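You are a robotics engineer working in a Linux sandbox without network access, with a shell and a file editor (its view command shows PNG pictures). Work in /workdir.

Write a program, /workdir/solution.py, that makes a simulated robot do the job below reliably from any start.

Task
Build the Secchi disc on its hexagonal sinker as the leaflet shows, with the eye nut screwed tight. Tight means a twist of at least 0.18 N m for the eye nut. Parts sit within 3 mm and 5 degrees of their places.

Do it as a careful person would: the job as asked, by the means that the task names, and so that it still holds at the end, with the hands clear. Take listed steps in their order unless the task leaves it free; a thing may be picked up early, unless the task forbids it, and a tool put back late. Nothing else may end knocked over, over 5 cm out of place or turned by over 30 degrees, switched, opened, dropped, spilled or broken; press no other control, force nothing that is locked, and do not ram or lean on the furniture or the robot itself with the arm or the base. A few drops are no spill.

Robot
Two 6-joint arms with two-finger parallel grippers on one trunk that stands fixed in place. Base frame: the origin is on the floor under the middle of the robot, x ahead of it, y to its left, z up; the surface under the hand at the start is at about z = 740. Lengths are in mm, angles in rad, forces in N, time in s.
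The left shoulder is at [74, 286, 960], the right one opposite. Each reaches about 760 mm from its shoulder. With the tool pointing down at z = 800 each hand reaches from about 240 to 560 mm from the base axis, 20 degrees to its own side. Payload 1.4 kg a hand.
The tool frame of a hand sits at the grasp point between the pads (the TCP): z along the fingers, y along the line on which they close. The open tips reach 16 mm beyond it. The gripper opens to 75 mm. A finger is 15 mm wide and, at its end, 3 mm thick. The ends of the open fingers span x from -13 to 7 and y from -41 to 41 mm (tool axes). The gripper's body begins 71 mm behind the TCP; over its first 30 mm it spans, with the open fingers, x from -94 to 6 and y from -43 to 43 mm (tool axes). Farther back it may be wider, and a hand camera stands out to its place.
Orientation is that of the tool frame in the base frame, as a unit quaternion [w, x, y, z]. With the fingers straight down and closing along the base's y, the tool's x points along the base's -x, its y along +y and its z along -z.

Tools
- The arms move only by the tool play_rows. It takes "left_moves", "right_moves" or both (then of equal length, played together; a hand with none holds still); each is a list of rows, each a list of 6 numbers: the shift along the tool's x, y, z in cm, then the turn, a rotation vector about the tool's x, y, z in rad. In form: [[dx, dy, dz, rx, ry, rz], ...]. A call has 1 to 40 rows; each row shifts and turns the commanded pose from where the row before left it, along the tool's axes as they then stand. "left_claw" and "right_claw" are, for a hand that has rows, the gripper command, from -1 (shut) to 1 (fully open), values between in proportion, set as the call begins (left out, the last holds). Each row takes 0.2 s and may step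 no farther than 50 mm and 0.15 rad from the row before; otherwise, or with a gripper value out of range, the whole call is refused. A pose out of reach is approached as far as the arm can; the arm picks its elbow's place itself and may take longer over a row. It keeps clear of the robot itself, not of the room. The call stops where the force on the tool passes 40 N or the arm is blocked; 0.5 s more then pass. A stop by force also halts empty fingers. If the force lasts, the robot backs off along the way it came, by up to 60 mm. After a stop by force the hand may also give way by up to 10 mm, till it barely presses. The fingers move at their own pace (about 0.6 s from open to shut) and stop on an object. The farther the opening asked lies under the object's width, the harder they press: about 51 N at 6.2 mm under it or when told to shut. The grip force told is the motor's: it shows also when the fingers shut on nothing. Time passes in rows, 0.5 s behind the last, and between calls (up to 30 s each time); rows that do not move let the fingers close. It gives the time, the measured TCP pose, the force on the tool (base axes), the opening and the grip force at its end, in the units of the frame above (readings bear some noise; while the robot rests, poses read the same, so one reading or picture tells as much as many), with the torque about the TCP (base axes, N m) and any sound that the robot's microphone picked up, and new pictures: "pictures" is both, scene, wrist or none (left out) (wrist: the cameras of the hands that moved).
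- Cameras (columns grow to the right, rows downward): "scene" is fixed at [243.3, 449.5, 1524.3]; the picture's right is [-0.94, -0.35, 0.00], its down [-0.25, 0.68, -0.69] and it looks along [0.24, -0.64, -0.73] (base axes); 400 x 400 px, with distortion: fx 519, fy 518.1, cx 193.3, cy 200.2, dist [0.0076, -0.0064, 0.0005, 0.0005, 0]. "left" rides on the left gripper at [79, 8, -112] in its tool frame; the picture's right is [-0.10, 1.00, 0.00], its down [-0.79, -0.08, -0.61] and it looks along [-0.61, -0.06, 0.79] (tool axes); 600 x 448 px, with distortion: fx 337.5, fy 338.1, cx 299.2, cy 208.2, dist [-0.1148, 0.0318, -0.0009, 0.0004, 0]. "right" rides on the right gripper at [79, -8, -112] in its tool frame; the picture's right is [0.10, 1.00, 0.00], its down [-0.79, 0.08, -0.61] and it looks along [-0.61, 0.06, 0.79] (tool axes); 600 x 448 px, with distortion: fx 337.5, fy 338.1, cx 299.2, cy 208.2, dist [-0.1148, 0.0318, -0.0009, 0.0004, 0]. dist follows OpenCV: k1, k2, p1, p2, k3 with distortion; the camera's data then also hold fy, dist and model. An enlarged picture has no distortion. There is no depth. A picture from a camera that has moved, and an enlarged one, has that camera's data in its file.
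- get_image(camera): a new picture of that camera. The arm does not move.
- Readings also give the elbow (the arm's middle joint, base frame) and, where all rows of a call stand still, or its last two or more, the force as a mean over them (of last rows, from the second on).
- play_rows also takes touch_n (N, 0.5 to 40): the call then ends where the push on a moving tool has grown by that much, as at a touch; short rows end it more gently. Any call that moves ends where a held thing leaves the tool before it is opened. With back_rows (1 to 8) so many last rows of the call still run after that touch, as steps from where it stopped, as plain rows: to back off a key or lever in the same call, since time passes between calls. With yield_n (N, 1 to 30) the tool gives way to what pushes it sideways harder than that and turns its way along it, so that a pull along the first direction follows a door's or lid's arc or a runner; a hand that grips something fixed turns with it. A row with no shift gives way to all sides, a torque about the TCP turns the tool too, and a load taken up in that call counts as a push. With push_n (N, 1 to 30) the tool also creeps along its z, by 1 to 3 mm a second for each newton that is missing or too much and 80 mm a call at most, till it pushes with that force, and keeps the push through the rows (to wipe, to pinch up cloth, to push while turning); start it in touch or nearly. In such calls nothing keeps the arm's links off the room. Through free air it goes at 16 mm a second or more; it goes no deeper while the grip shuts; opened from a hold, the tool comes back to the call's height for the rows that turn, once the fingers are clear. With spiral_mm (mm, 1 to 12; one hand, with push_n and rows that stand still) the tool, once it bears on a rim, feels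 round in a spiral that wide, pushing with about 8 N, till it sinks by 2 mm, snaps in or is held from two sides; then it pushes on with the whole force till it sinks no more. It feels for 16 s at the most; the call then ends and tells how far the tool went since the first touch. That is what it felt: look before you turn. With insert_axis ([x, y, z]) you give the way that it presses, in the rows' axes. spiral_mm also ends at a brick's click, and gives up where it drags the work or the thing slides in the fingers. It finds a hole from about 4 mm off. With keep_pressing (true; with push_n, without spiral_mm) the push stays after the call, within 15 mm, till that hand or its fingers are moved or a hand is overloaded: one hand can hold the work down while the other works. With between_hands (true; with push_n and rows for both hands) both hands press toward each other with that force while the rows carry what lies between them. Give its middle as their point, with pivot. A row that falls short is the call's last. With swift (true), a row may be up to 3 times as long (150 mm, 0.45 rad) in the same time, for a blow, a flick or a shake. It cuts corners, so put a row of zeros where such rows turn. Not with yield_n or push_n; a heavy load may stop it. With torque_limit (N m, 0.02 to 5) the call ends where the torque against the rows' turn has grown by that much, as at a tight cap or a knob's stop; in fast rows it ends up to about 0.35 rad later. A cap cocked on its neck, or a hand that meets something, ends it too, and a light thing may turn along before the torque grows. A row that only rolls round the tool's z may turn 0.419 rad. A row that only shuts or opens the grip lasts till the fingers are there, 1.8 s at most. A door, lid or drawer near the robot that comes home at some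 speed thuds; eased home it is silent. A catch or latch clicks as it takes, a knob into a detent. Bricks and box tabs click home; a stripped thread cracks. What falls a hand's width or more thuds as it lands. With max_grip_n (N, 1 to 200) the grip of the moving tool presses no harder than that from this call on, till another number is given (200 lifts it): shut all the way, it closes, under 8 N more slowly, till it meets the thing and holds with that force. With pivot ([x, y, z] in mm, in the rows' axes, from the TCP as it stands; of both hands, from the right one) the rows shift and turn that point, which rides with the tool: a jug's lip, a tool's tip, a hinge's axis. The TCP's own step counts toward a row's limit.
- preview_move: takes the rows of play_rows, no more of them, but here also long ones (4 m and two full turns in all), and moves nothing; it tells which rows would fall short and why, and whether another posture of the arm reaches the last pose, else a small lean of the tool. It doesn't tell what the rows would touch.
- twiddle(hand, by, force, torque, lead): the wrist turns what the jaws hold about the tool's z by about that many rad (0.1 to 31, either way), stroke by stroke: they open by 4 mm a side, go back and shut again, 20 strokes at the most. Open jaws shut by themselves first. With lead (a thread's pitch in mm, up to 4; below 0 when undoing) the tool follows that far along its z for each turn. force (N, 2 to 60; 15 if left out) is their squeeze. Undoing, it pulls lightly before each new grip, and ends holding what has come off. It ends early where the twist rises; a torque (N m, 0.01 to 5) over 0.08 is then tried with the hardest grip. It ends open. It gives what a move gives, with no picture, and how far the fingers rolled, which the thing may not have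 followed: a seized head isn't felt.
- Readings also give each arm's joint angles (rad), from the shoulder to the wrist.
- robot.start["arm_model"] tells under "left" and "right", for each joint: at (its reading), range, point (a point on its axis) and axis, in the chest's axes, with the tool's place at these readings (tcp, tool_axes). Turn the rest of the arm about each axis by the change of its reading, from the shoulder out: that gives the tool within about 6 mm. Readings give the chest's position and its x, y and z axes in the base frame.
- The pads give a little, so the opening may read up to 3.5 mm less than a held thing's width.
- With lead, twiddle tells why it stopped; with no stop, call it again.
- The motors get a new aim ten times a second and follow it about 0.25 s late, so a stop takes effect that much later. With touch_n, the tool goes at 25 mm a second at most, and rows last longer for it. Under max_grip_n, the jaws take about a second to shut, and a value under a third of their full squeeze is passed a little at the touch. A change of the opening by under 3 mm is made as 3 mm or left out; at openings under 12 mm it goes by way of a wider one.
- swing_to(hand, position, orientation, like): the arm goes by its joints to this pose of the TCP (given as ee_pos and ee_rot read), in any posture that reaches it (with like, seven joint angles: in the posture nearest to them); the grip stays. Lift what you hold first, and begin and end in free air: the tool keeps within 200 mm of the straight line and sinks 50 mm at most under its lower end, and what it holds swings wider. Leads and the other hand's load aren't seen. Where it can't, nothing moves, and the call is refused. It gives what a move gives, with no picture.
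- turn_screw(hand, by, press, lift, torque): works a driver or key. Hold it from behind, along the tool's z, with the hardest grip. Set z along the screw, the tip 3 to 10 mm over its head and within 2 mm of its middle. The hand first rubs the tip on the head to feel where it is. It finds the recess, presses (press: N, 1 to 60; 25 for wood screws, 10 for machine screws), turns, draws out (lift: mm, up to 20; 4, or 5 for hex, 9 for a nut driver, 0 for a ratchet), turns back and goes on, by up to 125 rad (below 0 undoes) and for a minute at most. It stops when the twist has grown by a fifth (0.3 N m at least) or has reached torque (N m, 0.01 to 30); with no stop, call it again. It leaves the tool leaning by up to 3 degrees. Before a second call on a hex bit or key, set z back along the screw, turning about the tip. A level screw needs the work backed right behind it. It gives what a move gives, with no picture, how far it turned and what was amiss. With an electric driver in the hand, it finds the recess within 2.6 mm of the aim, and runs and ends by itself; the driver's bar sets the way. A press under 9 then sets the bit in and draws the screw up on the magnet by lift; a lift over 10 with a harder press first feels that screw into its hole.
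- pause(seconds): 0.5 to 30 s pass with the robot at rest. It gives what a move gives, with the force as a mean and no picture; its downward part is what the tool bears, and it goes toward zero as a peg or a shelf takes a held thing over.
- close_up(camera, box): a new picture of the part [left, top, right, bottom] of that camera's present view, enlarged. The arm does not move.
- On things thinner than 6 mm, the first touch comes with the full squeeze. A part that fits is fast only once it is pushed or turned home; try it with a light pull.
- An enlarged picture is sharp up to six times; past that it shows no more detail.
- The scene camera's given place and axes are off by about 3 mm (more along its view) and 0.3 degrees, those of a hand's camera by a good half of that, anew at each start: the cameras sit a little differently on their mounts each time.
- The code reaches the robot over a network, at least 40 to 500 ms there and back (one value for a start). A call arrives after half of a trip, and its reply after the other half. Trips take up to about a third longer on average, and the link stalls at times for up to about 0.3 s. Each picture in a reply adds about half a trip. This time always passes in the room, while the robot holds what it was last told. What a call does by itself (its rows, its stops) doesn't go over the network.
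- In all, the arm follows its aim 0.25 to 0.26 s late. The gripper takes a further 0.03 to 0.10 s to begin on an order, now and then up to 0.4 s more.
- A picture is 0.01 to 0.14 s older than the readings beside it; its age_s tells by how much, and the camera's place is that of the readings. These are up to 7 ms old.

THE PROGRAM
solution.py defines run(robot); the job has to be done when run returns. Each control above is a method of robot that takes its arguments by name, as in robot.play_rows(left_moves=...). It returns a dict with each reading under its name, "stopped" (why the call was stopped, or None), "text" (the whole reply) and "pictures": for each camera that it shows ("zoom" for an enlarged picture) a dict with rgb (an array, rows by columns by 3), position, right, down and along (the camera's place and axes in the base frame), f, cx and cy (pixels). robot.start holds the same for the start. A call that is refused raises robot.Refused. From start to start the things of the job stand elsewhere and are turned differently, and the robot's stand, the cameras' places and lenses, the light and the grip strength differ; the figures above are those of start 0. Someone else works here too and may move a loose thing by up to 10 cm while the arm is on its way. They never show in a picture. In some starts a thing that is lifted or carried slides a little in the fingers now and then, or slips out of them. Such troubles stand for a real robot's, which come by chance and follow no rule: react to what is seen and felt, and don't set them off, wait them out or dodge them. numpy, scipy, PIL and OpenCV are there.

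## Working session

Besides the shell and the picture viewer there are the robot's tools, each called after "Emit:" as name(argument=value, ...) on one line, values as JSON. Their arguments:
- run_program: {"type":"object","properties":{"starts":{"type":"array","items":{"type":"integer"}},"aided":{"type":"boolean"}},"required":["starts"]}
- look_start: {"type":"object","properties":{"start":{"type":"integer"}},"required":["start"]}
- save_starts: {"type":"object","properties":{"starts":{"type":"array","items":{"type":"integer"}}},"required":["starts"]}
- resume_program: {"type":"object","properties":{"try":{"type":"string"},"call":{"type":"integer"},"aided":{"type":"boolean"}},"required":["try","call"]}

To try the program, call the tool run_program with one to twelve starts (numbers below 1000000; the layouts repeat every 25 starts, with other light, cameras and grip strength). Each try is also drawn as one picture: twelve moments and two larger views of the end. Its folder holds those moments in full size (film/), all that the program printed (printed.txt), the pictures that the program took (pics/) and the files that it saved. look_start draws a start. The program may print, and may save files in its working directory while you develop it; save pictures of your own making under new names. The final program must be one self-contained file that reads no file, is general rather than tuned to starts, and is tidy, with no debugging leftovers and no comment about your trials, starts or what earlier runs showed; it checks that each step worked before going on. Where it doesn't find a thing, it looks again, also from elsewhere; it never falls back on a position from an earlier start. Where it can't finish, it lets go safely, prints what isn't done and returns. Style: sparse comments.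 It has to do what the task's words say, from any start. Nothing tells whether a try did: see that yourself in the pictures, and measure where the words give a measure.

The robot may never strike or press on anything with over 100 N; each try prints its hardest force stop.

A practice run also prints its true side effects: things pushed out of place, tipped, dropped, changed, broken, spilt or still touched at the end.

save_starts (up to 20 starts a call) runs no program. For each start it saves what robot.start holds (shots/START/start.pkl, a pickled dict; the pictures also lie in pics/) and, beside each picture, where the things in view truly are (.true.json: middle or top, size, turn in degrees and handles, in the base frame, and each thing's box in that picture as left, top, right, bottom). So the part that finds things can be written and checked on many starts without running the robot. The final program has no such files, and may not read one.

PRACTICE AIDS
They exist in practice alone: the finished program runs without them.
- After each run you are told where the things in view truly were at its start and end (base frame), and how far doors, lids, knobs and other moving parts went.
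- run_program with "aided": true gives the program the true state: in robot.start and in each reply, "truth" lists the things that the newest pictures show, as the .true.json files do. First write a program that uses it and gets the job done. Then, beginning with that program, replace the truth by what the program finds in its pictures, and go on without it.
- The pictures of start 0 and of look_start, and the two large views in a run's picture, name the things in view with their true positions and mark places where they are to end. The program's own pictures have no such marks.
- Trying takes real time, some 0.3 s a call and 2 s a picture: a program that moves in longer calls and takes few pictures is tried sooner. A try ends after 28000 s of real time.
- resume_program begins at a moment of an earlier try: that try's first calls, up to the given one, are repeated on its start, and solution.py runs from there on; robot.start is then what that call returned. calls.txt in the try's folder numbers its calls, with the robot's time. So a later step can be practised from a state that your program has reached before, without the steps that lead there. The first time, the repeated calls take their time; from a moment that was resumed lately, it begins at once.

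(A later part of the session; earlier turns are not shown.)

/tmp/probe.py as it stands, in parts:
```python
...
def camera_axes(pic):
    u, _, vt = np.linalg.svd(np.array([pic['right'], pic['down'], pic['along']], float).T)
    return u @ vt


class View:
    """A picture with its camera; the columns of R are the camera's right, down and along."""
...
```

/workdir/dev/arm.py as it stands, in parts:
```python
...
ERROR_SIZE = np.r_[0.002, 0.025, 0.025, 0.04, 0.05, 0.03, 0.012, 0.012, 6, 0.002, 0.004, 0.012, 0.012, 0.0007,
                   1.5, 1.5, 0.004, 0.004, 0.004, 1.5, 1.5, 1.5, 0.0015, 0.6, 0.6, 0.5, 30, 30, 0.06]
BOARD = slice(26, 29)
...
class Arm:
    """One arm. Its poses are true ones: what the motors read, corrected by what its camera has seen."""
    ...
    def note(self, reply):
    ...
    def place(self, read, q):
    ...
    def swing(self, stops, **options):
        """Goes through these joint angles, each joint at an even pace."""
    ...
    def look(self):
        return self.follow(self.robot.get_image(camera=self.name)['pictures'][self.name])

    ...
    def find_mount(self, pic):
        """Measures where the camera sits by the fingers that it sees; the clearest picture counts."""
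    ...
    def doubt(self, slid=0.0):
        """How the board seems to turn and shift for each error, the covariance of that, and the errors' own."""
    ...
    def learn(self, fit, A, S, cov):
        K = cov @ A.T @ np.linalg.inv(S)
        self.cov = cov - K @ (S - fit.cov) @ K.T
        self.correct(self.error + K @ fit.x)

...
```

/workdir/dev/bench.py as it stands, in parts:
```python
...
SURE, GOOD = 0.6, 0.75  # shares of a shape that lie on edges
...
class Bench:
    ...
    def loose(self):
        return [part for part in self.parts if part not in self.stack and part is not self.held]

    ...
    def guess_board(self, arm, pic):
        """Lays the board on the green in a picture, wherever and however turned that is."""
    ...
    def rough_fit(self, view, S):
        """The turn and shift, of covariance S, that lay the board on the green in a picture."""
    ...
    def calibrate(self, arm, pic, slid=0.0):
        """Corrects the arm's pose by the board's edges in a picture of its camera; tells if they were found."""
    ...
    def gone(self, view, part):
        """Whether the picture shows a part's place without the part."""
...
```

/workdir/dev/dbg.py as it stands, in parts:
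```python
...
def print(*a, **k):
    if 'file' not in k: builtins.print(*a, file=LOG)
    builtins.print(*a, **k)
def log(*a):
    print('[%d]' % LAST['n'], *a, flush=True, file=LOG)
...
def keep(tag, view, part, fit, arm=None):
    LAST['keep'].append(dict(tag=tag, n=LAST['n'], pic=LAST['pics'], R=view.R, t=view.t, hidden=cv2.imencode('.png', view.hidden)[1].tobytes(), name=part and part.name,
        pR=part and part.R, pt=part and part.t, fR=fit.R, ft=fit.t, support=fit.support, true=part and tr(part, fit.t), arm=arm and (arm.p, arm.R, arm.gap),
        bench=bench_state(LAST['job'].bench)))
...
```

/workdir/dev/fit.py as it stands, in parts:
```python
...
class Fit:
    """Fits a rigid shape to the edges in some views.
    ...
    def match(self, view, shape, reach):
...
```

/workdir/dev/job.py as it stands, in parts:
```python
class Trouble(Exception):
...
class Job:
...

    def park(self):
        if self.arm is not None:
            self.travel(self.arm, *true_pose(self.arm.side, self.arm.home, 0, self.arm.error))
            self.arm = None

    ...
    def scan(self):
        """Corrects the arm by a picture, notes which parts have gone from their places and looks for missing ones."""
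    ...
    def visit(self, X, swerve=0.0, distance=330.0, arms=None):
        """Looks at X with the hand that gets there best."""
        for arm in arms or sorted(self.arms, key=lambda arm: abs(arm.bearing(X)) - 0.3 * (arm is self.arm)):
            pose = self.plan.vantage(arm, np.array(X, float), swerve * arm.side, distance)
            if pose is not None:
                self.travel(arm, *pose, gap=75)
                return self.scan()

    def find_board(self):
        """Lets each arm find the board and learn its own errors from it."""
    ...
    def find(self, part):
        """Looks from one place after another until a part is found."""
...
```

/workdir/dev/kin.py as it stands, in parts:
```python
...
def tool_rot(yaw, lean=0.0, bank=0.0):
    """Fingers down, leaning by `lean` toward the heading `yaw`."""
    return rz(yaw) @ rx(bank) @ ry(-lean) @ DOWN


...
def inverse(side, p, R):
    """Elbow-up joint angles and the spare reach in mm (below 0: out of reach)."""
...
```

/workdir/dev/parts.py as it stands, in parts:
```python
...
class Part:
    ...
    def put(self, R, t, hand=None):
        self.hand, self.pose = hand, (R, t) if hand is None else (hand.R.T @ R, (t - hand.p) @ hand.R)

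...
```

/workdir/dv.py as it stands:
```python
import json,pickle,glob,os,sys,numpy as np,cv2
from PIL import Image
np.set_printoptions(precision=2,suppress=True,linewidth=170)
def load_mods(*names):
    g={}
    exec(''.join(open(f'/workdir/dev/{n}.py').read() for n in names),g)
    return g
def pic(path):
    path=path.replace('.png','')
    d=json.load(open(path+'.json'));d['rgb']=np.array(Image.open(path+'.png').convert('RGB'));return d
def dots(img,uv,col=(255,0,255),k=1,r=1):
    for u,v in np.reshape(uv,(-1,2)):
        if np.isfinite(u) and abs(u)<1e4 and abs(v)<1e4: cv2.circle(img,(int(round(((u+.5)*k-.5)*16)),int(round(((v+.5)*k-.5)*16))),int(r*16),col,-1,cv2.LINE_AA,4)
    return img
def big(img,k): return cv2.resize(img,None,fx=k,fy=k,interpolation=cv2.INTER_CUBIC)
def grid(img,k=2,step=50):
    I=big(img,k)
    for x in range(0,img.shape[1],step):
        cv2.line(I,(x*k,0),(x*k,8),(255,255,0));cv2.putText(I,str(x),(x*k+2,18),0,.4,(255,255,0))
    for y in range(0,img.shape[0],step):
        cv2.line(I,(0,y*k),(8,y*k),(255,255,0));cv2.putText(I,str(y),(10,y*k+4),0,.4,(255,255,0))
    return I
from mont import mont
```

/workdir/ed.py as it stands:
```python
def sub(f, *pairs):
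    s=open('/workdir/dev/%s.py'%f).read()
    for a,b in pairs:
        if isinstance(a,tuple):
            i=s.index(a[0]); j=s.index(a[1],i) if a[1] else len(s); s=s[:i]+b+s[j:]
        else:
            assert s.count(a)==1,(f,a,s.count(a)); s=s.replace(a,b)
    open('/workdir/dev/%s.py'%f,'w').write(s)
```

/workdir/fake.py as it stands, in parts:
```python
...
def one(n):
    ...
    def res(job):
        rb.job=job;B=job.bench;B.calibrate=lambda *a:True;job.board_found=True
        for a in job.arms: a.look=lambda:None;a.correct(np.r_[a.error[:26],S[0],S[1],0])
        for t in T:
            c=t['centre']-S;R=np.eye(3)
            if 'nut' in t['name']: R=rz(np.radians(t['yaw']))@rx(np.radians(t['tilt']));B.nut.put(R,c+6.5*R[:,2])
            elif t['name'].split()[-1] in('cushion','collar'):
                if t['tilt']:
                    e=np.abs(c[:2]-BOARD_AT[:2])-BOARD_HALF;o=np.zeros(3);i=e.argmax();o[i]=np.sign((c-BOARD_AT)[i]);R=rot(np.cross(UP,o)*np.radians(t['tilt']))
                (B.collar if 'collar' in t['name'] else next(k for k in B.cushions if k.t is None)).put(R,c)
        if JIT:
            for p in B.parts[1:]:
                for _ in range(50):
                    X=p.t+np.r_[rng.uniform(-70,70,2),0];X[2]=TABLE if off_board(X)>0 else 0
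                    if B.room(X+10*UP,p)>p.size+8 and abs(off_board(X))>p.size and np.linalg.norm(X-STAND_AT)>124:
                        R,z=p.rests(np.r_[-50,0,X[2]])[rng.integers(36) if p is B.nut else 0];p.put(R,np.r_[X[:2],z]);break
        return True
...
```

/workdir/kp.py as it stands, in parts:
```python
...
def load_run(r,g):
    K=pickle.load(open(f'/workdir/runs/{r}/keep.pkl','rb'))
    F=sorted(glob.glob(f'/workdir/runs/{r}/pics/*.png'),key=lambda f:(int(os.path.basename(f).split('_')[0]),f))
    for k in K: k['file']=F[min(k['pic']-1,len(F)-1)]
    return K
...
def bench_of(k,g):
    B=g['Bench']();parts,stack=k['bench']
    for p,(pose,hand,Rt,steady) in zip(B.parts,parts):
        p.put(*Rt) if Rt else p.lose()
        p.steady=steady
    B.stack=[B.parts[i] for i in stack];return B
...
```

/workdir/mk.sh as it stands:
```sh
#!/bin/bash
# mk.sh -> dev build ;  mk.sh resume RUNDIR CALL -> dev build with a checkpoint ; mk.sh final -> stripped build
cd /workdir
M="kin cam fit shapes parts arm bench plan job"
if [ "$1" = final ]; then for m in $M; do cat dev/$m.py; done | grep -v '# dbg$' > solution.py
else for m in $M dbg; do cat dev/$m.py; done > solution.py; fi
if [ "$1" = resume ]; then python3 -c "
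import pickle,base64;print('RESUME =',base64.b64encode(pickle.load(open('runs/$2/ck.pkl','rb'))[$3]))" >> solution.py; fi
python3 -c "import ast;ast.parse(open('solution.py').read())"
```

View /workdir/m.png

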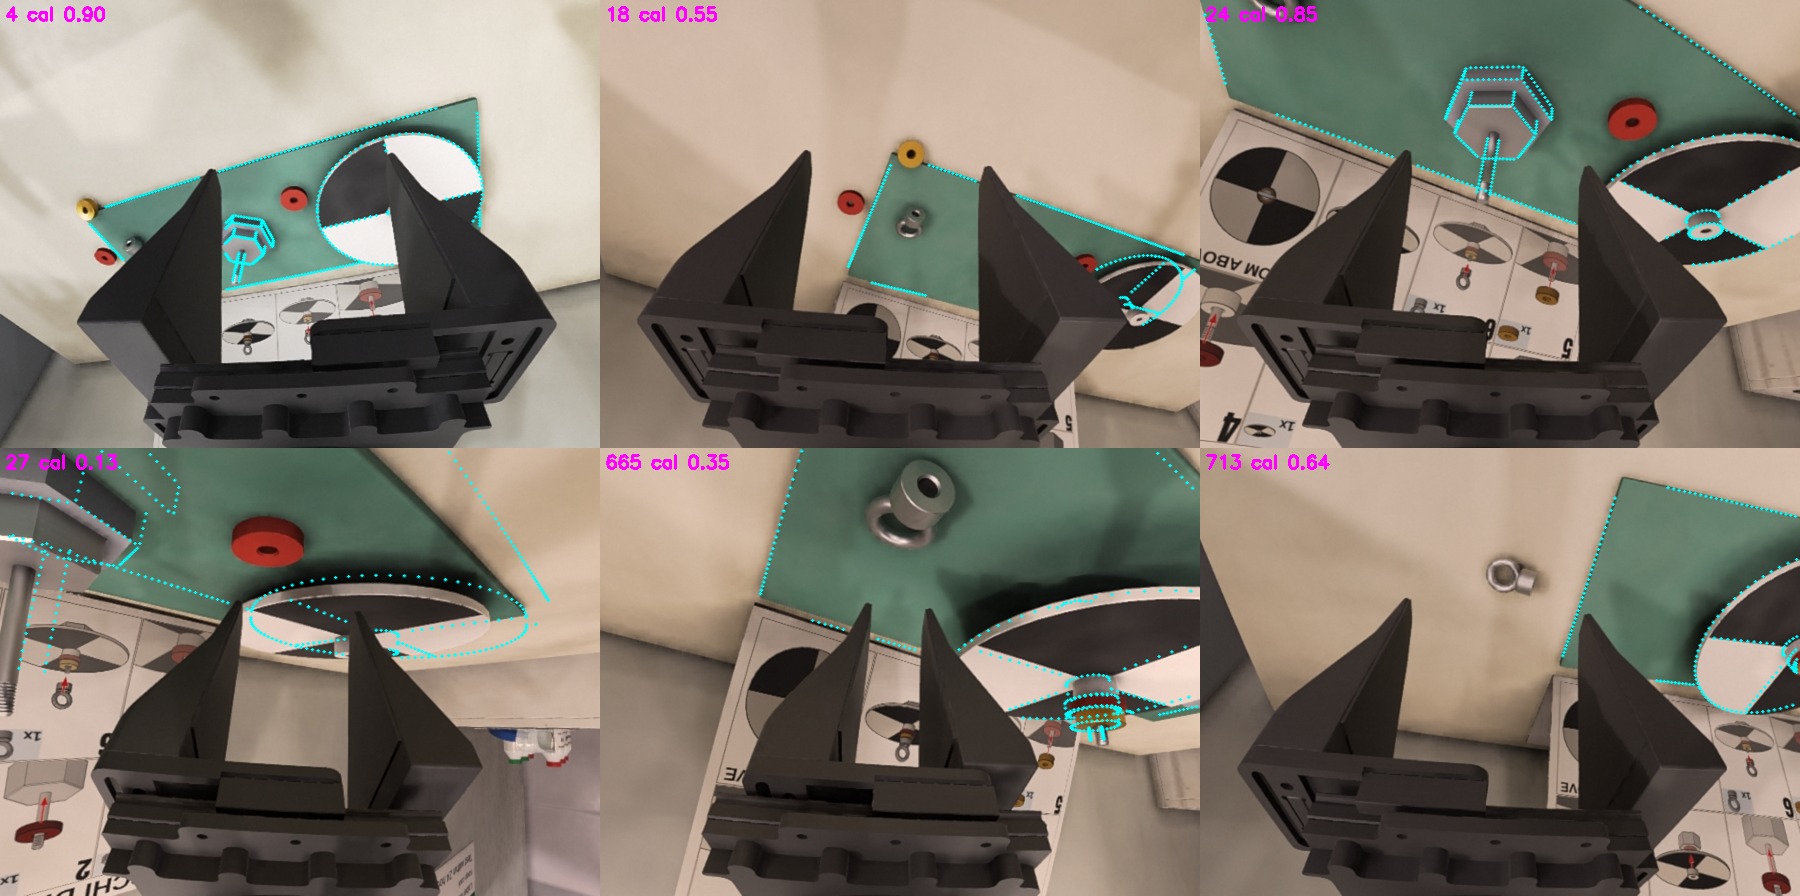

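```bash
cd /workdir && python3 - <<'E'
import re,glob,collections
for f in sorted(glob.glob('runs/024_*/printed.txt')+glob.glob('runs/03[14]_*/log.txt')):
    if '034_start220' in f: continue
    C=collections.OrderedDict()
    for l in open(f):
        m=re.match(r'\[(\d+)\] cal (\w+) (\d) (\S+) \[(.*?)\] \[(.*?)\] \[(.*?)\] (\S+) (\S+)',l)
        if m: C.setdefault(int(m[1]),[]).append((int(m[3]),float(m[4]),float(m[8]),round(float(m[9])),m[6]))
    out=[]
    for n,L in C.items():
        b=max(k[2] for k in L)
        if L[-1][1]==1 and L[-1][2]>max(k[2] for k in L[:-1])+.15: out.append('%d:SLID%s'%(n,[k[2] for k in L]+[L[-1][3],' '.join(L[-1][4].split())]))
        elif b<.6 and L[-1][3]>=75: out.append('%d:%.2f/%d'%(n,b,L[-1][3]))
    print(f.split('/')[1],len(C),' '.join(out)[:300])
E
```

```text
024_start132 114 211:0.50/323 562:0.54/189 577:0.58/295 582:0.48/286 642:0.51/146 780:0.59/287 784:0.47/251
024_start142 65 276:0.56/87
024_start143 58 301:0.56/244 326:0.54/271 329:0.57/199
024_start144 49 
024_start147 49 167:0.51/156
024_start151 49 279:0.59/314
024_start153 50 262:0.57/150 321:0.58/168
024_start154 53 452:0.15/203 505:0.23/209
024_start162 52 200:0.57/267
024_start173 49 164:0.58/286 365:0.59/152
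031_start200 56 
031_start203 51 170:0.36/320
031_start207 52 156:0.53/328 299:0.55/319 302:0.55/310 345:0.58/157
031_start209 81 281:0.54/171 362:0.59/111 471:0.55/323 530:0.59/247 533:0.55/310 570:0.55/343
031_start217 163 139:0.56/335 636:0.54/147 1014:0.39/346
031_start222 48 172:0.50/166 265:0.55/236 269:0.52/259
034_start212 47 321:0.52/337
034_start213 47 
034_start214 51 237:0.56/210
034_start215 53 
034_start216 53 
034_start217 50 140:0.56/337 245:0.58/158 256:0.52/85
034_start218 56 
034_start219 59 367:0.54/377
034_start221 51 195:0.59/338
034_start223 54 198:0.52/142 451:0.55/152
034_start224 51 
```

```bash
cd /workdir && python3 - <<'E'
from ed import sub
sub('arm',("""    def doubt(self, slid=0.0):
        \"\"\"How the board seems to turn and shift for each error, the covariance of that, and the errors' own.\"\"\"
""","""    def doubt(self, slid=0.0, afresh=False):
        \"\"\"How the board seems to turn and shift for each error, the covariance of that, and the errors' own.\"\"\"
"""),("        cov = self.cov.copy()\n","        cov = np.diag(ERROR_SIZE ** 2) if afresh else self.cov.copy()\n"))
sub('bench',(("    def calibrate(self, arm, pic, slid=0.0):","    def view(self, arm, pic):"),'''    def calibrate(self, arm, pic, slid=0.0, least=0.4):
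        """Corrects the arm's pose by the board's edges in a picture of its camera; tells if they were found.

        Where they aren't near their expected places, all that the arm has learnt is put in doubt.
        """
        view, best = self.view(arm, pic), None
        for rough, afresh, gain in ((False, False, 0), (True, False, 0.05), (True, True, 0.15)):
            A, S, cov = arm.doubt(slid, afresh)
            if rough or np.sqrt(np.diag(S))[3:].max() < 4:
                reaches, start = ((9, 7, 5), self.rough_fit(view, S)) if rough else ((), None)
                fit = Fit([view], self.landmarks, np.eye(3), np.zeros(3), S, reaches + (4, 3, 2, 1.5, 1), start)
                log('cal', arm.name, int(rough), float(afresh), np.degrees(fit.x[:3]), fit.x[3:], np.sqrt(np.diag(S))[3:], round(fit.support, 2), round(fit.count))  # dbg
                if best is None or (fit.support > max(best[0].support + gain, 0.7 * afresh) and fit.count > 75 * afresh):
                    best = fit, A, S, cov
                if best[0].support > max(SURE, least) or fit.count < 75:
                    break
        keep('cal', view, None, best[0])  # dbg
        if best[0].support < least or best[0].count < (90 if least > 0.5 else 30):
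            return False
        arm.learn(*best)
        return True

'''))
sub('job',("""            for x, y, yaw in ((340, 190, 0.2), (300, 60, 0.0), (340, 330, -0.1), (260, 200, 0.4)):
""","""            for x, y, yaw, least in SURVEY:
"""),("self.bench.calibrate(arm, pic):\n                    break","self.bench.calibrate(arm, pic, 0, least):\n                    break"),
("\n\nclass Trouble(Exception):","\n\nSURVEY = ((340, 190, 0.2, 0.78), (300, 60, 0.0, 0.75), (340, 330, -0.1, 0.7), (260, 200, 0.4, 0.6))  # x, y, yaw, least support\n\n\nclass Trouble(Exception):"))
E
cat > ct.py <<'E'
# offline recalibration test: ct.py RUN STEPCALL n...
from kp import *
import types
g=load_mods('kin','cam','fit','shapes','parts','arm','bench');globals().update(g)
np.set_printoptions(precision=2,suppress=True,linewidth=200)
g.update(log=print,keep=lambda *a:0)
r=sys.argv[1];K=load_run(r,g);ck=pickle.load(open(f'runs/{r}/ck.pkl','rb'))
_,arms,_,_=pickle.loads(ck[int(sys.argv[2])]);A={}
for name,st in zip(('right','left'),arms):
    a=A[name]=Arm.__new__(Arm);a.name,a.side=name,1 if name=='left' else -1
    a.error,a.cov,a.q,a.play,a.mount,a.aim,lens=st;a.lens=View.__new__(View);a.lens.__dict__.update(lens)
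for k in K:
    if k['tag']=='cal' and k['n'] in map(int,sys.argv[3:]):
        p=pic(k['file']);a=A['left' if 'left' in k['file'] else 'right'];B=bench_of(k,g)
        R=camera_axes(p)@a.lens.R.T;read=np.array(p['position'],float)-R@(a.lens.t-a.mount),R
        a.place(read,inverse(a.side,*read)[0]);a.gap=48 if k['n']<100 else 23 if k['n']<710 else 75
        print(k['n'],B.calibrate(a,p))
E
OMP_NUM_THREADS=1 python3 ct.py 034_start220 24 27 30 34 52 665 669 694 713 717 | cut -c1-150
```

```text
cal right 0 0.0 [-0.02  0.15  0.14] [-1.23  0.95 -0.58] [3.27 2.84 1.88] 0.13 237
cal right 1 0.0 [ 0.12 -0.7  -0.52] [8.86 0.58 1.56] [3.27 2.84 1.88] 0.17 238
cal right 1 1.0 [-5.24  1.25 -2.96] [ 30.08  -4.64 -16.21] [33.93 33.7  24.86] 0.17 262
27 False
cal right 0 0.0 [-0.07 -0.08 -0.  ] [ 0.9  -0.73  0.29] [3.33 2.85 1.82] 0.1 238
cal right 1 0.0 [-0.71 -0.32 -0.09] [ 6.15 -4.71  1.87] [3.33 2.85 1.82] 0.13 233
cal right 1 1.0 [-6.84 -4.54 -0.31] [ 26.43 -11.39   6.95] [34.14 33.7  24.95] 0.15 244
30 False
cal right 0 0.0 [ 0.05 -0.27 -0.16] [ 1.04  1.04 -0.82] [3.31 2.87 1.84] 0.15 243
cal right 1 0.0 [-0.9  -1.34 -0.09] [17.31 -2.35  1.31] [3.31 2.87 1.84] 0.22 240
cal right 1 1.0 [-5.94  0.34 -3.04] [ 23.83   0.75 -12.18] [33.6  33.12 24.76] 0.15 274
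34 False
cal right 0 0.0 [ 0.16 -0.11 -0.21] [ 0.07 -0.57 -0.24] [3.32 2.85 1.9 ] 0.14 231
cal right 1 0.0 [-0.52 -0.3   0.19] [ 1.83 -1.9   2.54] [3.32 2.85 1.9 ] 0.13 228
cal right 1 1.0 [-3.84 -2.49 -1.95] [29.27 -5.77 -9.12] [34.09 33.83 24.92] 0.18 252
52 False
cal right 0 0.0 [-0.23 -0.37  0.04] [-0.32 -1.7  -0.98] [3.38 2.62 2.2 ] 0.18 245
cal right 1 0.0 [0.08 0.41 0.01] [-13.68  -7.04  -0.63] [3.38 2.62 2.2 ] 0.35 230
cal right 1 1.0 [-1.7  -1.01  0.22] [-21.54  -7.62 -17.56] [36.54 32.82 24.95] 0.16 227
665 False
cal right 0 0.0 [-0.14  0.    0.01] [ 0.36  0.68 -1.2 ] [3.54 2.55 2.45] 0.17 164
cal right 1 0.0 [-0.89 -0.12 -0.19] [-7.36 -8.17 -3.88] [3.54 2.55 2.45] 0.26 166
cal right 1 1.0 [-3.81  2.64 -0.59] [-14.72 -11.65 -32.26] [35.79 32.35 24.73] 0.19 248
669 False
cal right 1 0.0 [0.46 0.2  0.04] [-2.2  4.3  2.8] [4.05 3.83 4.31] 0.22 81
cal right 1 1.0 [ 1.97 -4.31 -0.66] [-32.69   0.83  13.75] [36.29 32.67 25.69] 0.9 78
694 True
cal right 1 0.0 [1.05 2.77 0.78] [-14.87   3.56   6.59] [5.37 3.78 2.7 ] 0.93 136
713 True
cal right 0 0.0 [0.01 0.2  0.21] [ 6.06 -0.32  1.21] [1.65 1.53 1.44] 0.81 297
717 True
```

```bash
cd /workdir && cp old/dev7/arm.py old/dev7/bench.py dev/ && python3 - <<'E'
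from ed import sub
sub('arm',("""        self.error, self.cov = np.zeros(len(ERROR_SIZE)), np.diag(ERROR_SIZE ** 2)
        self.q, self.play = None, 0.0
        self.note(robot.start)
""","""        self.error, self.q, self.play, self.astray = np.zeros(len(ERROR_SIZE)), None, 0.0, True
        self.note(robot.start)
        self.forget()
"""),("    def correct(self, error):\n",'''    def forget(self):
        self.cov = np.diag(ERROR_SIZE ** 2)
        self.correct(np.r_[np.zeros(BOARD.start), self.error[BOARD]])

    def correct(self, error):
'''))
sub('bench',("    def calibrate(self, arm, pic, slid=0.0):\n        \"\"\"Corrects the arm's pose by the board's edges in a picture of its camera; tells if they were found.\"\"\"",
"    def calibrate(self, arm, pic, slid=0.0, support=0.4, count=30):\n        \"\"\"Corrects the arm's pose by the board's edges in a picture of its camera, if they fit that well; gives the fit.\"\"\""),
("                if best[0].support > SURE or fit.count < 75:","                if best[0].support > max(SURE, support) or fit.count < 75:"),
("round(fit.support, 2), fit.count)","round(fit.support, 2), round(fit.count))"),
("""        if best[0].support < 0.4 or best[0].count < 30:
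            return False
        arm.learn(*best)
        return True
""","""        if best[0].meets(support, count):
            arm.learn(*best)
        return best[0]
"""))
sub('fit',("    def match(self, view, shape, reach):\n","""    def meets(self, support, count):
        return self.support >= support and self.count >= count

    def match(self, view, shape, reach):
"""))
sub('job',(("    def find_board(self):","    def find(self, part):"),'''    def survey(self, arm):
        """Lets an arm find the board and learn its own errors from it, anew."""
        self.park()
        arm.forget()
        for x, y, yaw, support in SURVEY:
            arm.swing([inverse(arm.side, np.array([x, arm.side * y, 980.0]), tool_rot(-arm.side * yaw))[0]], rest=1)
            pic = arm.look()
            if arm.find_mount(pic) and self.bench.guess_board(arm, pic):
                if self.bench.calibrate(arm, pic, 0, support, 90).meets(support, 90):
                    break
        else:
            arm.swing([arm.home])
            self.bench.disc.steady = self.bench.disc in self.bench.stack
            raise Trouble('the board was not found')
        self.arm, arm.astray = arm, False
        self.scan()
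        self.visit([0, 100 * (arm.side > 0), 0], 0.3, 270, [arm])

'''),
("        self.board_found = self.undoing","        self.undoing"),
("""        pic = arm.look()
        bench.calibrate(arm, pic)
        for part in bench.loose():
            if part.t is not None and bench.gone(""","""        pic = arm.look()
        fit = bench.calibrate(arm, pic)
        if fit.count > 120 and fit.support < 0.33 and bench.held is None and bench.disc.t is not None:
            arm.astray = True
            raise Trouble('the board is not where the %s hand takes it to be' % arm.name)
        for part in bench.loose():
            if part.t is not None and bench.gone("""),
("""        misses = 0
        for _ in range(40):
            try:
                if not self.board_found:
                    self.find_board()
""","""        for arm in sorted(self.arms, key=lambda arm: abs(arm.read[0][1])):
            arm.swing([arm.home], gap=75)
        misses = 0
        for _ in range(40):
            try:
                for arm in self.arms[::-1]:
                    if arm.astray:
                        self.survey(arm)
"""),
("""            if fit is not None and fit.count > max(30, 45 - part.misses):
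                if fit.support > max(part.sure, GOOD - 0.01 * part.misses - 0.002 * max(fit.count - 60, 0)):
                    part.put(fit.R, fit.t)
""","""            if fit is not None:
                support = max(part.sure, GOOD - 0.01 * part.misses - 0.002 * max(fit.count - 60, 0))
                if fit.meets(support, max(30, 45 - part.misses)):
                    part.put(fit.R, fit.t)
"""))
E
grep -n "calibrate(" dev/job.py; grep -n "board_found" dev/*.py fake.py mc.py; sed -n 1,12p dev/job.py; grep -h -B3 -A2 '^\[452\] cal' runs/024_start154/printed.txt | cut -c1-150
```

```text
65:        fit = bench.calibrate(arm, pic)
116:                if self.bench.calibrate(arm, pic, 0, support, 90).meets(support, 90):
193:        self.bench.calibrate(arm, arm.look())
279:            self.bench.calibrate(arm, arm.look())
305:        bench.calibrate(arm, arm.look())
389:        bench.calibrate(arm, arm.look())
394:                bench.calibrate(arm, arm.look(), 0.05)
dev/dbg.py:46:    job.arm, job.board_found = by.get(name), True
fake.py:55:        rb.job=job;B=job.bench;B.calibrate=lambda *a:True;job.board_found=True


SURVEY = ((340, 190, 0.2, 0.78), (300, 60, 0.0, 0.75), (340, 330, -0.1, 0.7), (260, 200, 0.4, 0.6))  # x, y, yaw, least support


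class Trouble(Exception):
    pass


class OutOfReach(Trouble):
    def __init__(self, text, disc_may_hinder):
        super().__init__(text)
[447] turn -0.02 12 0.11 7.9 [-3.5 -3.1 -6.4] [-2.8  -0.64 -2.35]
[448] turn -0.37 12 0.09 7.9 [-6.8 -6.1 -6.3] [-3.43  1.36 -2.26]
[449] turn -0.59 12 0.14 7.9 [-10.2  -9.6  -8. ] [-1.52  1.99 -2.5 ]
[452] cal right 0 0.05 [0.03 0.05 0.16] [-2.01  1.24  0.41] [1.83 1.94 0.7 ] 0.07 205.62528051617772
[452] cal right 1 0.05 [0.03 0.05 0.16] [-1.98  1.15  0.41] [1.83 1.94 0.7 ] 0.07 205.65496098543247
[452] cal right 1 1.0 [0.02 0.01 0.79] [-26.12 -40.42  -0.18] [30.05 30.05  0.7 ] 0.15 203.14720560790215
[459] stroke 7.3 -0.03 ERR [0.  0.  0.6] yaw -82.0 tilt 0
[460] turn 1.38 12 0.08 7.3 [5.2 2.7 2.4] [-0.24  1.    0.71]
```

```bash
cd /workdir && python3 - <<'E'
import re,glob,numpy as np
for f in sorted(glob.glob('runs/0[12]*/printed.txt')+glob.glob('runs/03[14]_*/log.txt')):
    out=[];first=None
    for l in open(f):
        m=re.match(r'\[(\d+)\] gone (\w+( nut)?) ERR \[(.*?)\]',l)
        if m: out.append('%s %s %d'%(m[1],m[2],np.linalg.norm([float(x) for x in m[4].split()])))
        m=re.match(r'\[(\d+)\] measure disc (\S+) \d+ \[(.*?)\]',l)
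        if m and first is None: first=np.array([float(x) for x in m[3].split()])
    if out or (first is not None and np.linalg.norm(first-[0,210,29])>5): print(f.split('/')[1],first,out[:5])
E
```

```text
018_start125 [-3.0000e-02  2.1023e+02  2.8080e+01] ['374 cushion 34']
019_start126 [  0.55 210.01  29.01] ['521 eye nut 51']
019_start131 [ -0.77 210.01  30.16] ['93 disc 0']
019_start137 [  0.65 210.03  28.93] ['175 cushion 55']
019_start148 [5.000e-02 2.098e+02 2.940e+01] ['138 cushion 42']
020_start128 [  0.39 210.01  28.79] ['377 eye nut 93', '448 eye nut 97', '535 eye nut 93']
024_start132 [  0.69 210.1   28.9 ] ['82 cushion 54']
024_start144 [  0.49 210.01  28.88] ['24 cushion 66']
024_start154 [  0.53 210.07  28.8 ] ['20 cushion 60']
024_start173 [-7.0000e-02  2.0993e+02  2.9170e+01] ['68 cushion 43']
031_start217 [  0.24 209.94  28.83] ['262 collar 72']
031_start222 [  0.27 210.08  28.88] ['73 cushion 36']
034_start212 [  0.48 210.18  28.92] ['76 cushion 43']
034_start214 [  0.46 209.92  28.92] ['20 cushion 70']
034_start216 [  0.71 210.04  29.06] ['63 cushion 42']
034_start218 [  0.47 209.9   29.2 ] ['20 cushion 69']
034_start219 [  0.51 210.01  28.87] ['407 eye nut 50']
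034_start220 [  0.55 210.01  28.7 ] ['451 cushion 43']
034_start223 [  0.27 209.9   29.19] ['84 cushion 46']
```

```bash
cd /workdir && python3 - <<'E'
from ed import sub
sub('job',("            self.bench.disc.steady = self.bench.disc in self.bench.stack\n",""),
("""        for arm in sorted(self.arms, key=lambda arm: abs(arm.read[0][1])):
            arm.swing([arm.home], gap=75)
        misses = 0
""","        self.spread()\n        misses = 0\n"),
("    def park(self):\n","""    def spread(self):
        for arm in sorted(self.arms, key=lambda arm: abs(arm.read[0][1])):
            arm.swing([arm.home], gap=75)

    def park(self):
"""),
("SURVEY = ((340, 190, 0.2, 0.78), (300, 60, 0.0, 0.75), (340, 330, -0.1, 0.7), (260, 200, 0.4, 0.6))  # x, y, yaw, least support",
 "SURVEY = ((340, 190, 0.2, 0.78), (300, 60, 0, 0.75), (340, 330, -0.1, 0.7), (260, 200, 0.4, 0.6))  # x, y, yaw, least support"))
sub('dbg',("    job.arm, job.board_found = by.get(name), True\n","    job.arm, job.spread = by.get(name), lambda: None\n    for a in job.arms: a.astray = False\n"))
s=open('fake.py').read()
s=s.replace("job.board_found=True","job.spread=lambda:0").replace("for a in job.arms: a.look=lambda:None;","for a in job.arms: a.astray=False;a.look=lambda:None;")
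open('fake.py','w').write(s)
E
./mk.sh && OMP_NUM_THREADS=1 python3 fake.py 20 | cut -c1-150; sed -n '/def note/,/def play_at/p' dev/arm.py; sed -n '/def back_off/,/def finish/p' dev/job.py
```

```text
20 [542.  30.] True 10s cus:r m40 h-0.1 l0.75 g48 | dis:l m41 h-0.1 l0.63 g42 | cus:r m38 h0.5 l0.75 g48 | col:l m30 h0.4 l0.84 g44 | eye:r m12 h-0.0 
    def note(self, reply):
        w, x, y, z = reply[self.name + '_ee_rot']
        read = np.array(reply[self.name + '_ee_pos'], float), Rot.from_quat([x, y, z, w]).as_matrix()
        q, joints = inverse(self.side, *read)[0], np.delete(reply[self.name + '_joint angles'], 2)
        self.place(read, q if np.abs(q - joints).max() < 0.02 else joints)
        self.reply, self.gap = reply, float(reply[self.name + '_finger_gap'])
        self.twist = float(reply[self.name + '_ft_torque'][2])
        self.force = np.array(reply[self.name + '_force'], float)  # dbg

    def place(self, read, q):
        if self.q is not None:
            keep = np.ones(len(ERROR_SIZE))
            keep[22], keep[23:26] = np.exp(-abs(q[0] - self.q[0]) / 0.01), np.exp(-np.linalg.norm(q - self.q) / 0.8)
            self.error = self.error * keep
            self.cov = self.cov * np.outer(keep, keep) + np.diag((1 - keep ** 2) * ERROR_SIZE ** 2)
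            self.play = self.play_at(q)
        self.read, self.q = read, q
        self.correct(self.error)

    def play_at(self, q):
    def back_off(self):
        if self.arm is not None:
            if self.arm.p[2] < STUD_H + 70:
                self.rise(30)
            if self.bench.held is not None and self.arm.gap < EMPTY:
                self.bench.held.lose()

    def work(self):
        self.spread()
        misses = 0
        for _ in range(40):
            try:
                for arm in self.arms[::-1]:
                    if arm.astray:
                        self.survey(arm)
                checkpoint(self)  # dbg
                self.step()
                misses = 0
            except self.setbacks as trouble:
                print('Trying again:', trouble)
                misses = misses + 1 if isinstance(trouble, OutOfReach) else 0
                self.undoing = misses == 2 and trouble.disc_may_hinder
                self.back_off()
            if self.tight or misses > 3:
                break

    def finish(self):
```

```bash
cd /workdir && rm -rf old/dev8 && cp -r dev old/dev8; df -h /workdir | tail -1
```

```text
/dev/vda        252G  5.4G   76G   7% /
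```

Emit:
run_program(starts=[220,225,226,227,228,229,230,231,232,233,234,235], aided=true)

```text
start 220: the program ran to its end; ended at 736 s after 546 calls; force stops 0; side effects: none; picture: runs/035_start220/film.png
truly, at the start (base frame, mm): rubber cushion middle [521.0, -212.0, 744.0], turned 89.0 degrees; rubber cushion middle [499.0, 118.0, 752.0], turned -40.0 degrees; quartered disc middle [542.0, 240.0, 774.0], turned -90.0 degrees; brass collar middle [429.0, -165.0, 750.0], turned -92.0 degrees; eye nut middle [519.0, -132.0, 757.0], turned 93.0 degrees
truly, at the end (base frame, mm): rubber cushion middle [541.0, 30.0, 810.0], turned 82.0 degrees; quartered disc middle [541.0, 30.0, 796.0], turned -89.0 degrees; brass collar middle [541.0, 30.0, 818.0], turned -94.0 degrees; eye nut middle [542.0, 30.0, 848.0], turned 86.0 degrees
The Secchi disc is built and its eye nut is tight.

start 225: the program ran to its end; ended at 826 s after 559 calls; force stops 0; side effects: none; picture: runs/035_start225/film.png
truly, at the start (base frame, mm): rubber cushion middle [433.0, -44.0, 752.0], turned -78.0 degrees; rubber cushion middle [453.0, -218.0, 752.0], turned 125.0 degrees; quartered disc middle [492.0, 90.0, 774.0], turned -90.0 degrees; brass collar middle [504.0, -369.0, 744.0], turned 47.0 degrees; eye nut middle [452.0, -281.0, 757.0], turned -130.0 degrees; hexagonal sinker middle [492.0, -120.0, 791.0], turned -90.0 degrees; green work board middle [492.0, -70.0, 757.0], turned -90.0 degrees; clipboard middle [550.0, 700.0, 859.0], turned -90.0 degrees
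truly, at the end (base frame, mm): rubber cushion middle [492.0, -120.0, 782.0], turned -89.0 degrees; rubber cushion middle [492.0, -120.0, 810.0], turned 124.0 degrees; quartered disc middle [493.0, -120.0, 796.0], turned -91.0 degrees; brass collar middle [492.0, -120.0, 818.0], turned 75.0 degrees; eye nut middle [492.0, -120.0, 848.0], turned -106.0 degrees
The Secchi disc is built and its eye nut is tight.

start 226: the program ran to its end; ended at 696 s after 500 calls; force stops 0; side effects: none; picture: runs/035_start226/film.png
truly, at the start (base frame, mm): rubber cushion middle [465.0, -197.0, 752.0], turned -29.0 degrees; rubber cushion middle [440.0, 65.0, 752.0], turned 110.0 degrees; quartered disc middle [492.0, 190.0, 774.0], turned -90.0 degrees; brass collar middle [396.0, -196.0, 752.0], turned 22.0 degrees; eye nut middle [484.0, -79.0, 757.0], turned -130.0 degrees; hexagonal sinker middle [492.0, -20.0, 791.0], turned -90.0 degrees; green work board middle [492.0, 30.0, 757.0], turned -90.0 degrees; secchi disc leaflet middle [699.0, 5.0, 883.0], turned -92.0 degrees
truly, at the end (base frame, mm): rubber cushion middle [492.0, -20.0, 810.0], turned -9.0 degrees; quartered disc middle [491.0, -20.0, 796.0], turned -90.0 degrees; brass collar middle [491.0, -20.0, 818.0], turned 32.0 degrees; eye nut middle [492.0, -20.0, 848.0], turned -167.0 degrees
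The Secchi disc is built and its eye nut is tight.

start 227: the program ran to its end; ended at 1007 s after 611 calls; force stops 0; side effects: none; picture: runs/035_start227/film.png
truly, at the start (base frame, mm): rubber cushion middle [515.0, -196.0, 752.0], turned 14.0 degrees; rubber cushion middle [443.0, -158.0, 752.0], turned -108.0 degrees; quartered disc middle [492.0, 140.0, 774.0], turned -90.0 degrees; brass collar middle [393.0, -316.0, 744.0], turned 111.0 degrees; eye nut middle [449.0, -308.0, 749.0], turned -120.0 degrees; hexagonal sinker middle [492.0, -70.0, 791.0], turned -90.0 degrees; green work board middle [492.0, -20.0, 757.0], turned -90.0 degrees; secchi disc leaflet middle [699.0, -116.0, 883.0], turned -92.0 degrees
truly, at the end (base frame, mm): rubber cushion middle [492.0, -70.0, 810.0], turned 28.0 degrees; quartered disc middle [492.0, -70.0, 796.0], turned -89.0 degrees; brass collar middle [491.0, -70.0, 818.0], turned 135.0 degrees; eye nut middle [492.0, -70.0, 848.0], turned 81.0 degrees
Trying again: the fingers do not get to the eye nut
The Secchi disc is built and its eye nut is tight.

start 228: the program ran to its end; ended at 1021 s after 608 calls; force stops 0; side effects: none; picture: runs/035_start228/film.png
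truly, at the start (base frame, mm): rubber cushion middle [421.0, -27.0, 752.0], turned 103.0 degrees; rubber cushion middle [404.0, -102.0, 752.0], turned 47.0 degrees; quartered disc middle [492.0, 240.0, 774.0], turned -90.0 degrees; brass collar middle [554.0, -217.0, 744.0], turned -93.0 degrees; eye nut middle [481.0, -28.0, 757.0], turned 155.0 degrees; hexagonal sinker middle [492.0, 30.0, 791.0], turned -90.0 degrees; green work board middle [492.0, 80.0, 757.0], turned -90.0 degrees; secchi disc leaflet middle [703.0, 41.0, 883.0], turned -90.0 degrees
truly, at the end (base frame, mm): rubber cushion middle [491.0, 32.0, 810.0], turned 63.0 degrees; quartered disc middle [491.0, 31.0, 796.0], turned -89.0 degrees; brass collar middle [491.0, 32.0, 818.0], turned -64.0 degrees; eye nut middle [491.0, 31.0, 848.0], turned -91.0 degrees
Trying again: the collar is not where it was
The Secchi disc is built and its eye nut is tight.

start 229: the program ran to its end; ended at 845 s after 592 calls; force stops 0; side effects: none; picture: runs/035_start229/film.png
truly, at the start (base frame, mm): rubber cushion middle [499.0, -189.0, 752.0], turned -174.0 degrees; rubber cushion middle [389.0, -170.0, 752.0], turned 71.0 degrees; quartered disc middle [492.0, 190.0, 774.0], turned -90.0 degrees; brass collar middle [524.0, -244.0, 749.0], turned 116.0 degrees; eye nut middle [408.0, -237.0, 753.0], turned 33.0 degrees; hexagonal sinker middle [492.0, -20.0, 791.0], turned -90.0 degrees; green work board middle [492.0, 30.0, 757.0], turned -90.0 degrees; secchi disc leaflet middle [698.0, 28.0, 883.0], turned -92.0 degrees
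truly, at the end (base frame, mm): rubber cushion middle [492.0, -20.0, 810.0], turned 79.0 degrees; quartered disc middle [492.0, -21.0, 796.0], turned -90.0 degrees; brass collar middle [492.0, -21.0, 818.0], turned 63.0 degrees; eye nut middle [492.0, -20.0, 848.0], turned 85.0 degrees
The Secchi disc is built and its eye nut is tight.

start 230: the program ran to its end; ended at 934 s after 659 calls; force stops 0; side effects: none; picture: runs/035_start230/film.png
truly, at the start (base frame, mm): rubber cushion middle [546.0, 111.0, 752.0], turned 1.0 degrees; rubber cushion middle [478.0, -51.0, 752.0], turned 104.0 degrees; quartered disc middle [542.0, 240.0, 774.0], turned -90.0 degrees; brass collar middle [527.0, -194.0, 749.0], turned -110.0 degrees; eye nut middle [628.0, -223.0, 749.0], turned 73.0 degrees; hexagonal sinker middle [542.0, 30.0, 791.0], turned -90.0 degrees; green work board middle [542.0, 80.0, 757.0], turned -90.0 degrees
truly, at the end (base frame, mm): rubber cushion middle [541.0, 31.0, 810.0], turned 137.0 degrees; quartered disc middle [541.0, 31.0, 796.0], turned -89.0 degrees; brass collar middle [541.0, 31.0, 818.0], turned -5.0 degrees; eye nut middle [541.0, 31.0, 848.0], turned 89.0 degrees
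Trying again: the cushion is not where it was
The Secchi disc is built and its eye nut is tight.

start 231: the program ran to its end; ended at 816 s after 568 calls; force stops 0; side effects: none; picture: runs/035_start231/film.png
truly, at the start (base frame, mm): rubber cushion middle [558.0, -368.0, 744.0], turned -14.0 degrees; rubber cushion middle [490.0, -37.0, 752.0], turned -122.0 degrees; quartered disc middle [542.0, 90.0, 774.0], turned -90.0 degrees; brass collar middle [433.0, -180.0, 751.0], turned 104.0 degrees; eye nut middle [554.0, -44.0, 757.0], turned -152.0 degrees; hexagonal sinker middle [542.0, -120.0, 791.0], turned -90.0 degrees; green work board middle [542.0, -70.0, 757.0], turned -90.0 degrees
truly, at the end (base frame, mm): rubber cushion middle [542.0, -120.0, 810.0], turned 12.0 degrees; quartered disc middle [541.0, -121.0, 796.0], turned -91.0 degrees; brass collar middle [541.0, -121.0, 818.0], turned 124.0 degrees; eye nut middle [542.0, -120.0, 848.0], turned -108.0 degrees
Trying again: the eye nut slipped out
The Secchi disc is built and its eye nut is tight.

start 232: the program ran to its end; ended at 846 s after 581 calls; force stops 0; side effects: none; picture: runs/035_start232/film.png
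truly, at the start (base frame, mm): rubber cushion middle [515.0, -152.0, 752.0], turned -153.0 degrees; rubber cushion middle [384.0, -173.0, 751.0], turned 89.0 degrees; quartered disc middle [492.0, 190.0, 774.0], turned -90.0 degrees; brass collar middle [493.0, 66.0, 752.0], turned -103.0 degrees; eye nut middle [411.0, -253.0, 752.0], turned -21.0 degrees; hexagonal sinker middle [492.0, -20.0, 791.0], turned -90.0 degrees; green work board middle [492.0, 30.0, 757.0], turned -90.0 degrees
truly, at the end (base frame, mm): rubber cushion middle [492.0, -20.0, 810.0], turned 117.0 degrees; quartered disc middle [492.0, -21.0, 796.0], turned -91.0 degrees; brass collar middle [492.0, -20.0, 818.0], turned -150.0 degrees; eye nut middle [492.0, -20.0, 848.0], turned -135.0 degrees
The Secchi disc is built and its eye nut is tight.

start 233: the program ran to its end; ended at 725 s after 567 calls; force stops 0; side effects: none; picture: runs/035_start233/film.png
truly, at the start (base frame, mm): rubber cushion middle [577.0, -356.0, 744.0], turned -155.0 degrees; rubber cushion middle [491.0, -60.0, 752.0], turned -166.0 degrees; quartered disc middle [492.0, 90.0, 774.0], turned -90.0 degrees; brass collar middle [514.0, -328.0, 752.0], turned -38.0 degrees; eye nut middle [424.0, -340.0, 752.0], turned -127.0 degrees; green work board middle [492.0, -70.0, 757.0], turned -90.0 degrees; hexagonal sinker middle [492.0, -120.0, 791.0], turned -90.0 degrees
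truly, at the end (base frame, mm): rubber cushion middle [492.0, -120.0, 810.0], turned -86.0 degrees; rubber cushion middle [492.0, -120.0, 782.0], turned 146.0 degrees; quartered disc middle [492.0, -120.0, 796.0], turned -89.0 degrees; brass collar middle [492.0, -120.0, 818.0], turned -15.0 degrees; eye nut middle [492.0, -120.0, 848.0], turned 75.0 degrees; clipboard middle [550.0, 700.0, 859.0], turned -90.0 degrees
Trying again: the right hand was stopped on its way
The Secchi disc is built and its eye nut is tight.

start 234: the program ran to its end; ended at 711 s after 504 calls; force stops 0; side effects: none; picture: runs/035_start234/film.png
truly, at the start (base frame, mm): rubber cushion middle [601.0, -193.0, 750.0], turned -132.0 degrees; rubber cushion middle [482.0, -38.0, 752.0], turned 91.0 degrees; quartered disc middle [542.0, 240.0, 774.0], turned -90.0 degrees; brass collar middle [536.0, 114.0, 752.0], turned -2.0 degrees; eye nut middle [454.0, -85.0, 757.0], turned 1.0 degrees
truly, at the end (base frame, mm): rubber cushion middle [542.0, 30.0, 810.0], turned -47.0 degrees; quartered disc middle [542.0, 30.0, 796.0], turned -89.0 degrees; brass collar middle [542.0, 30.0, 818.0], turned 40.0 degrees; eye nut middle [542.0, 30.0, 848.0], turned -165.0 degrees
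The Secchi disc is built and its eye nut is tight.

start 235: the program ran to its end; ended at 1435 s after 1201 calls; force stops 0; side effects: none; picture: runs/035_start235/film.png
truly, at the start (base frame, mm): rubber cushion middle [431.0, -167.0, 752.0], turned 17.0 degrees; rubber cushion middle [508.0, -270.0, 752.0], turned 5.0 degrees; quartered disc middle [492.0, 140.0, 774.0], turned -90.0 degrees; brass collar middle [431.0, 1.0, 752.0], turned -27.0 degrees; eye nut middle [413.0, -318.0, 749.0], turned -66.0 degrees; hexagonal sinker middle [492.0, -70.0, 791.0], turned -90.0 degrees; green work board middle [492.0, -20.0, 757.0], turned -90.0 degrees; secchi disc leaflet middle [697.0, -119.0, 883.0], turned -90.0 degrees
truly, at the end (base frame, mm): rubber cushion middle [492.0, -70.0, 810.0], turned 25.0 degrees; quartered disc middle [492.0, -71.0, 796.0], turned -89.0 degrees; brass collar middle [492.0, -70.0, 818.0], turned -40.0 degrees; eye nut middle [492.0, -70.0, 848.0], turned -110.0 degrees
Trying again: the right hand was stopped on its way
Trying again: there is no way to take the collar
Trying again: there is no way to take the collar
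Trying again: there is no way to take the collar
Trying again: there is no way to take the collar
Trying again: there is no way to take the collar
Trying again: there is no way to take the collar
Trying again: the right hand was stopped on its way
The Secchi disc is built and its eye nut is tight.
```

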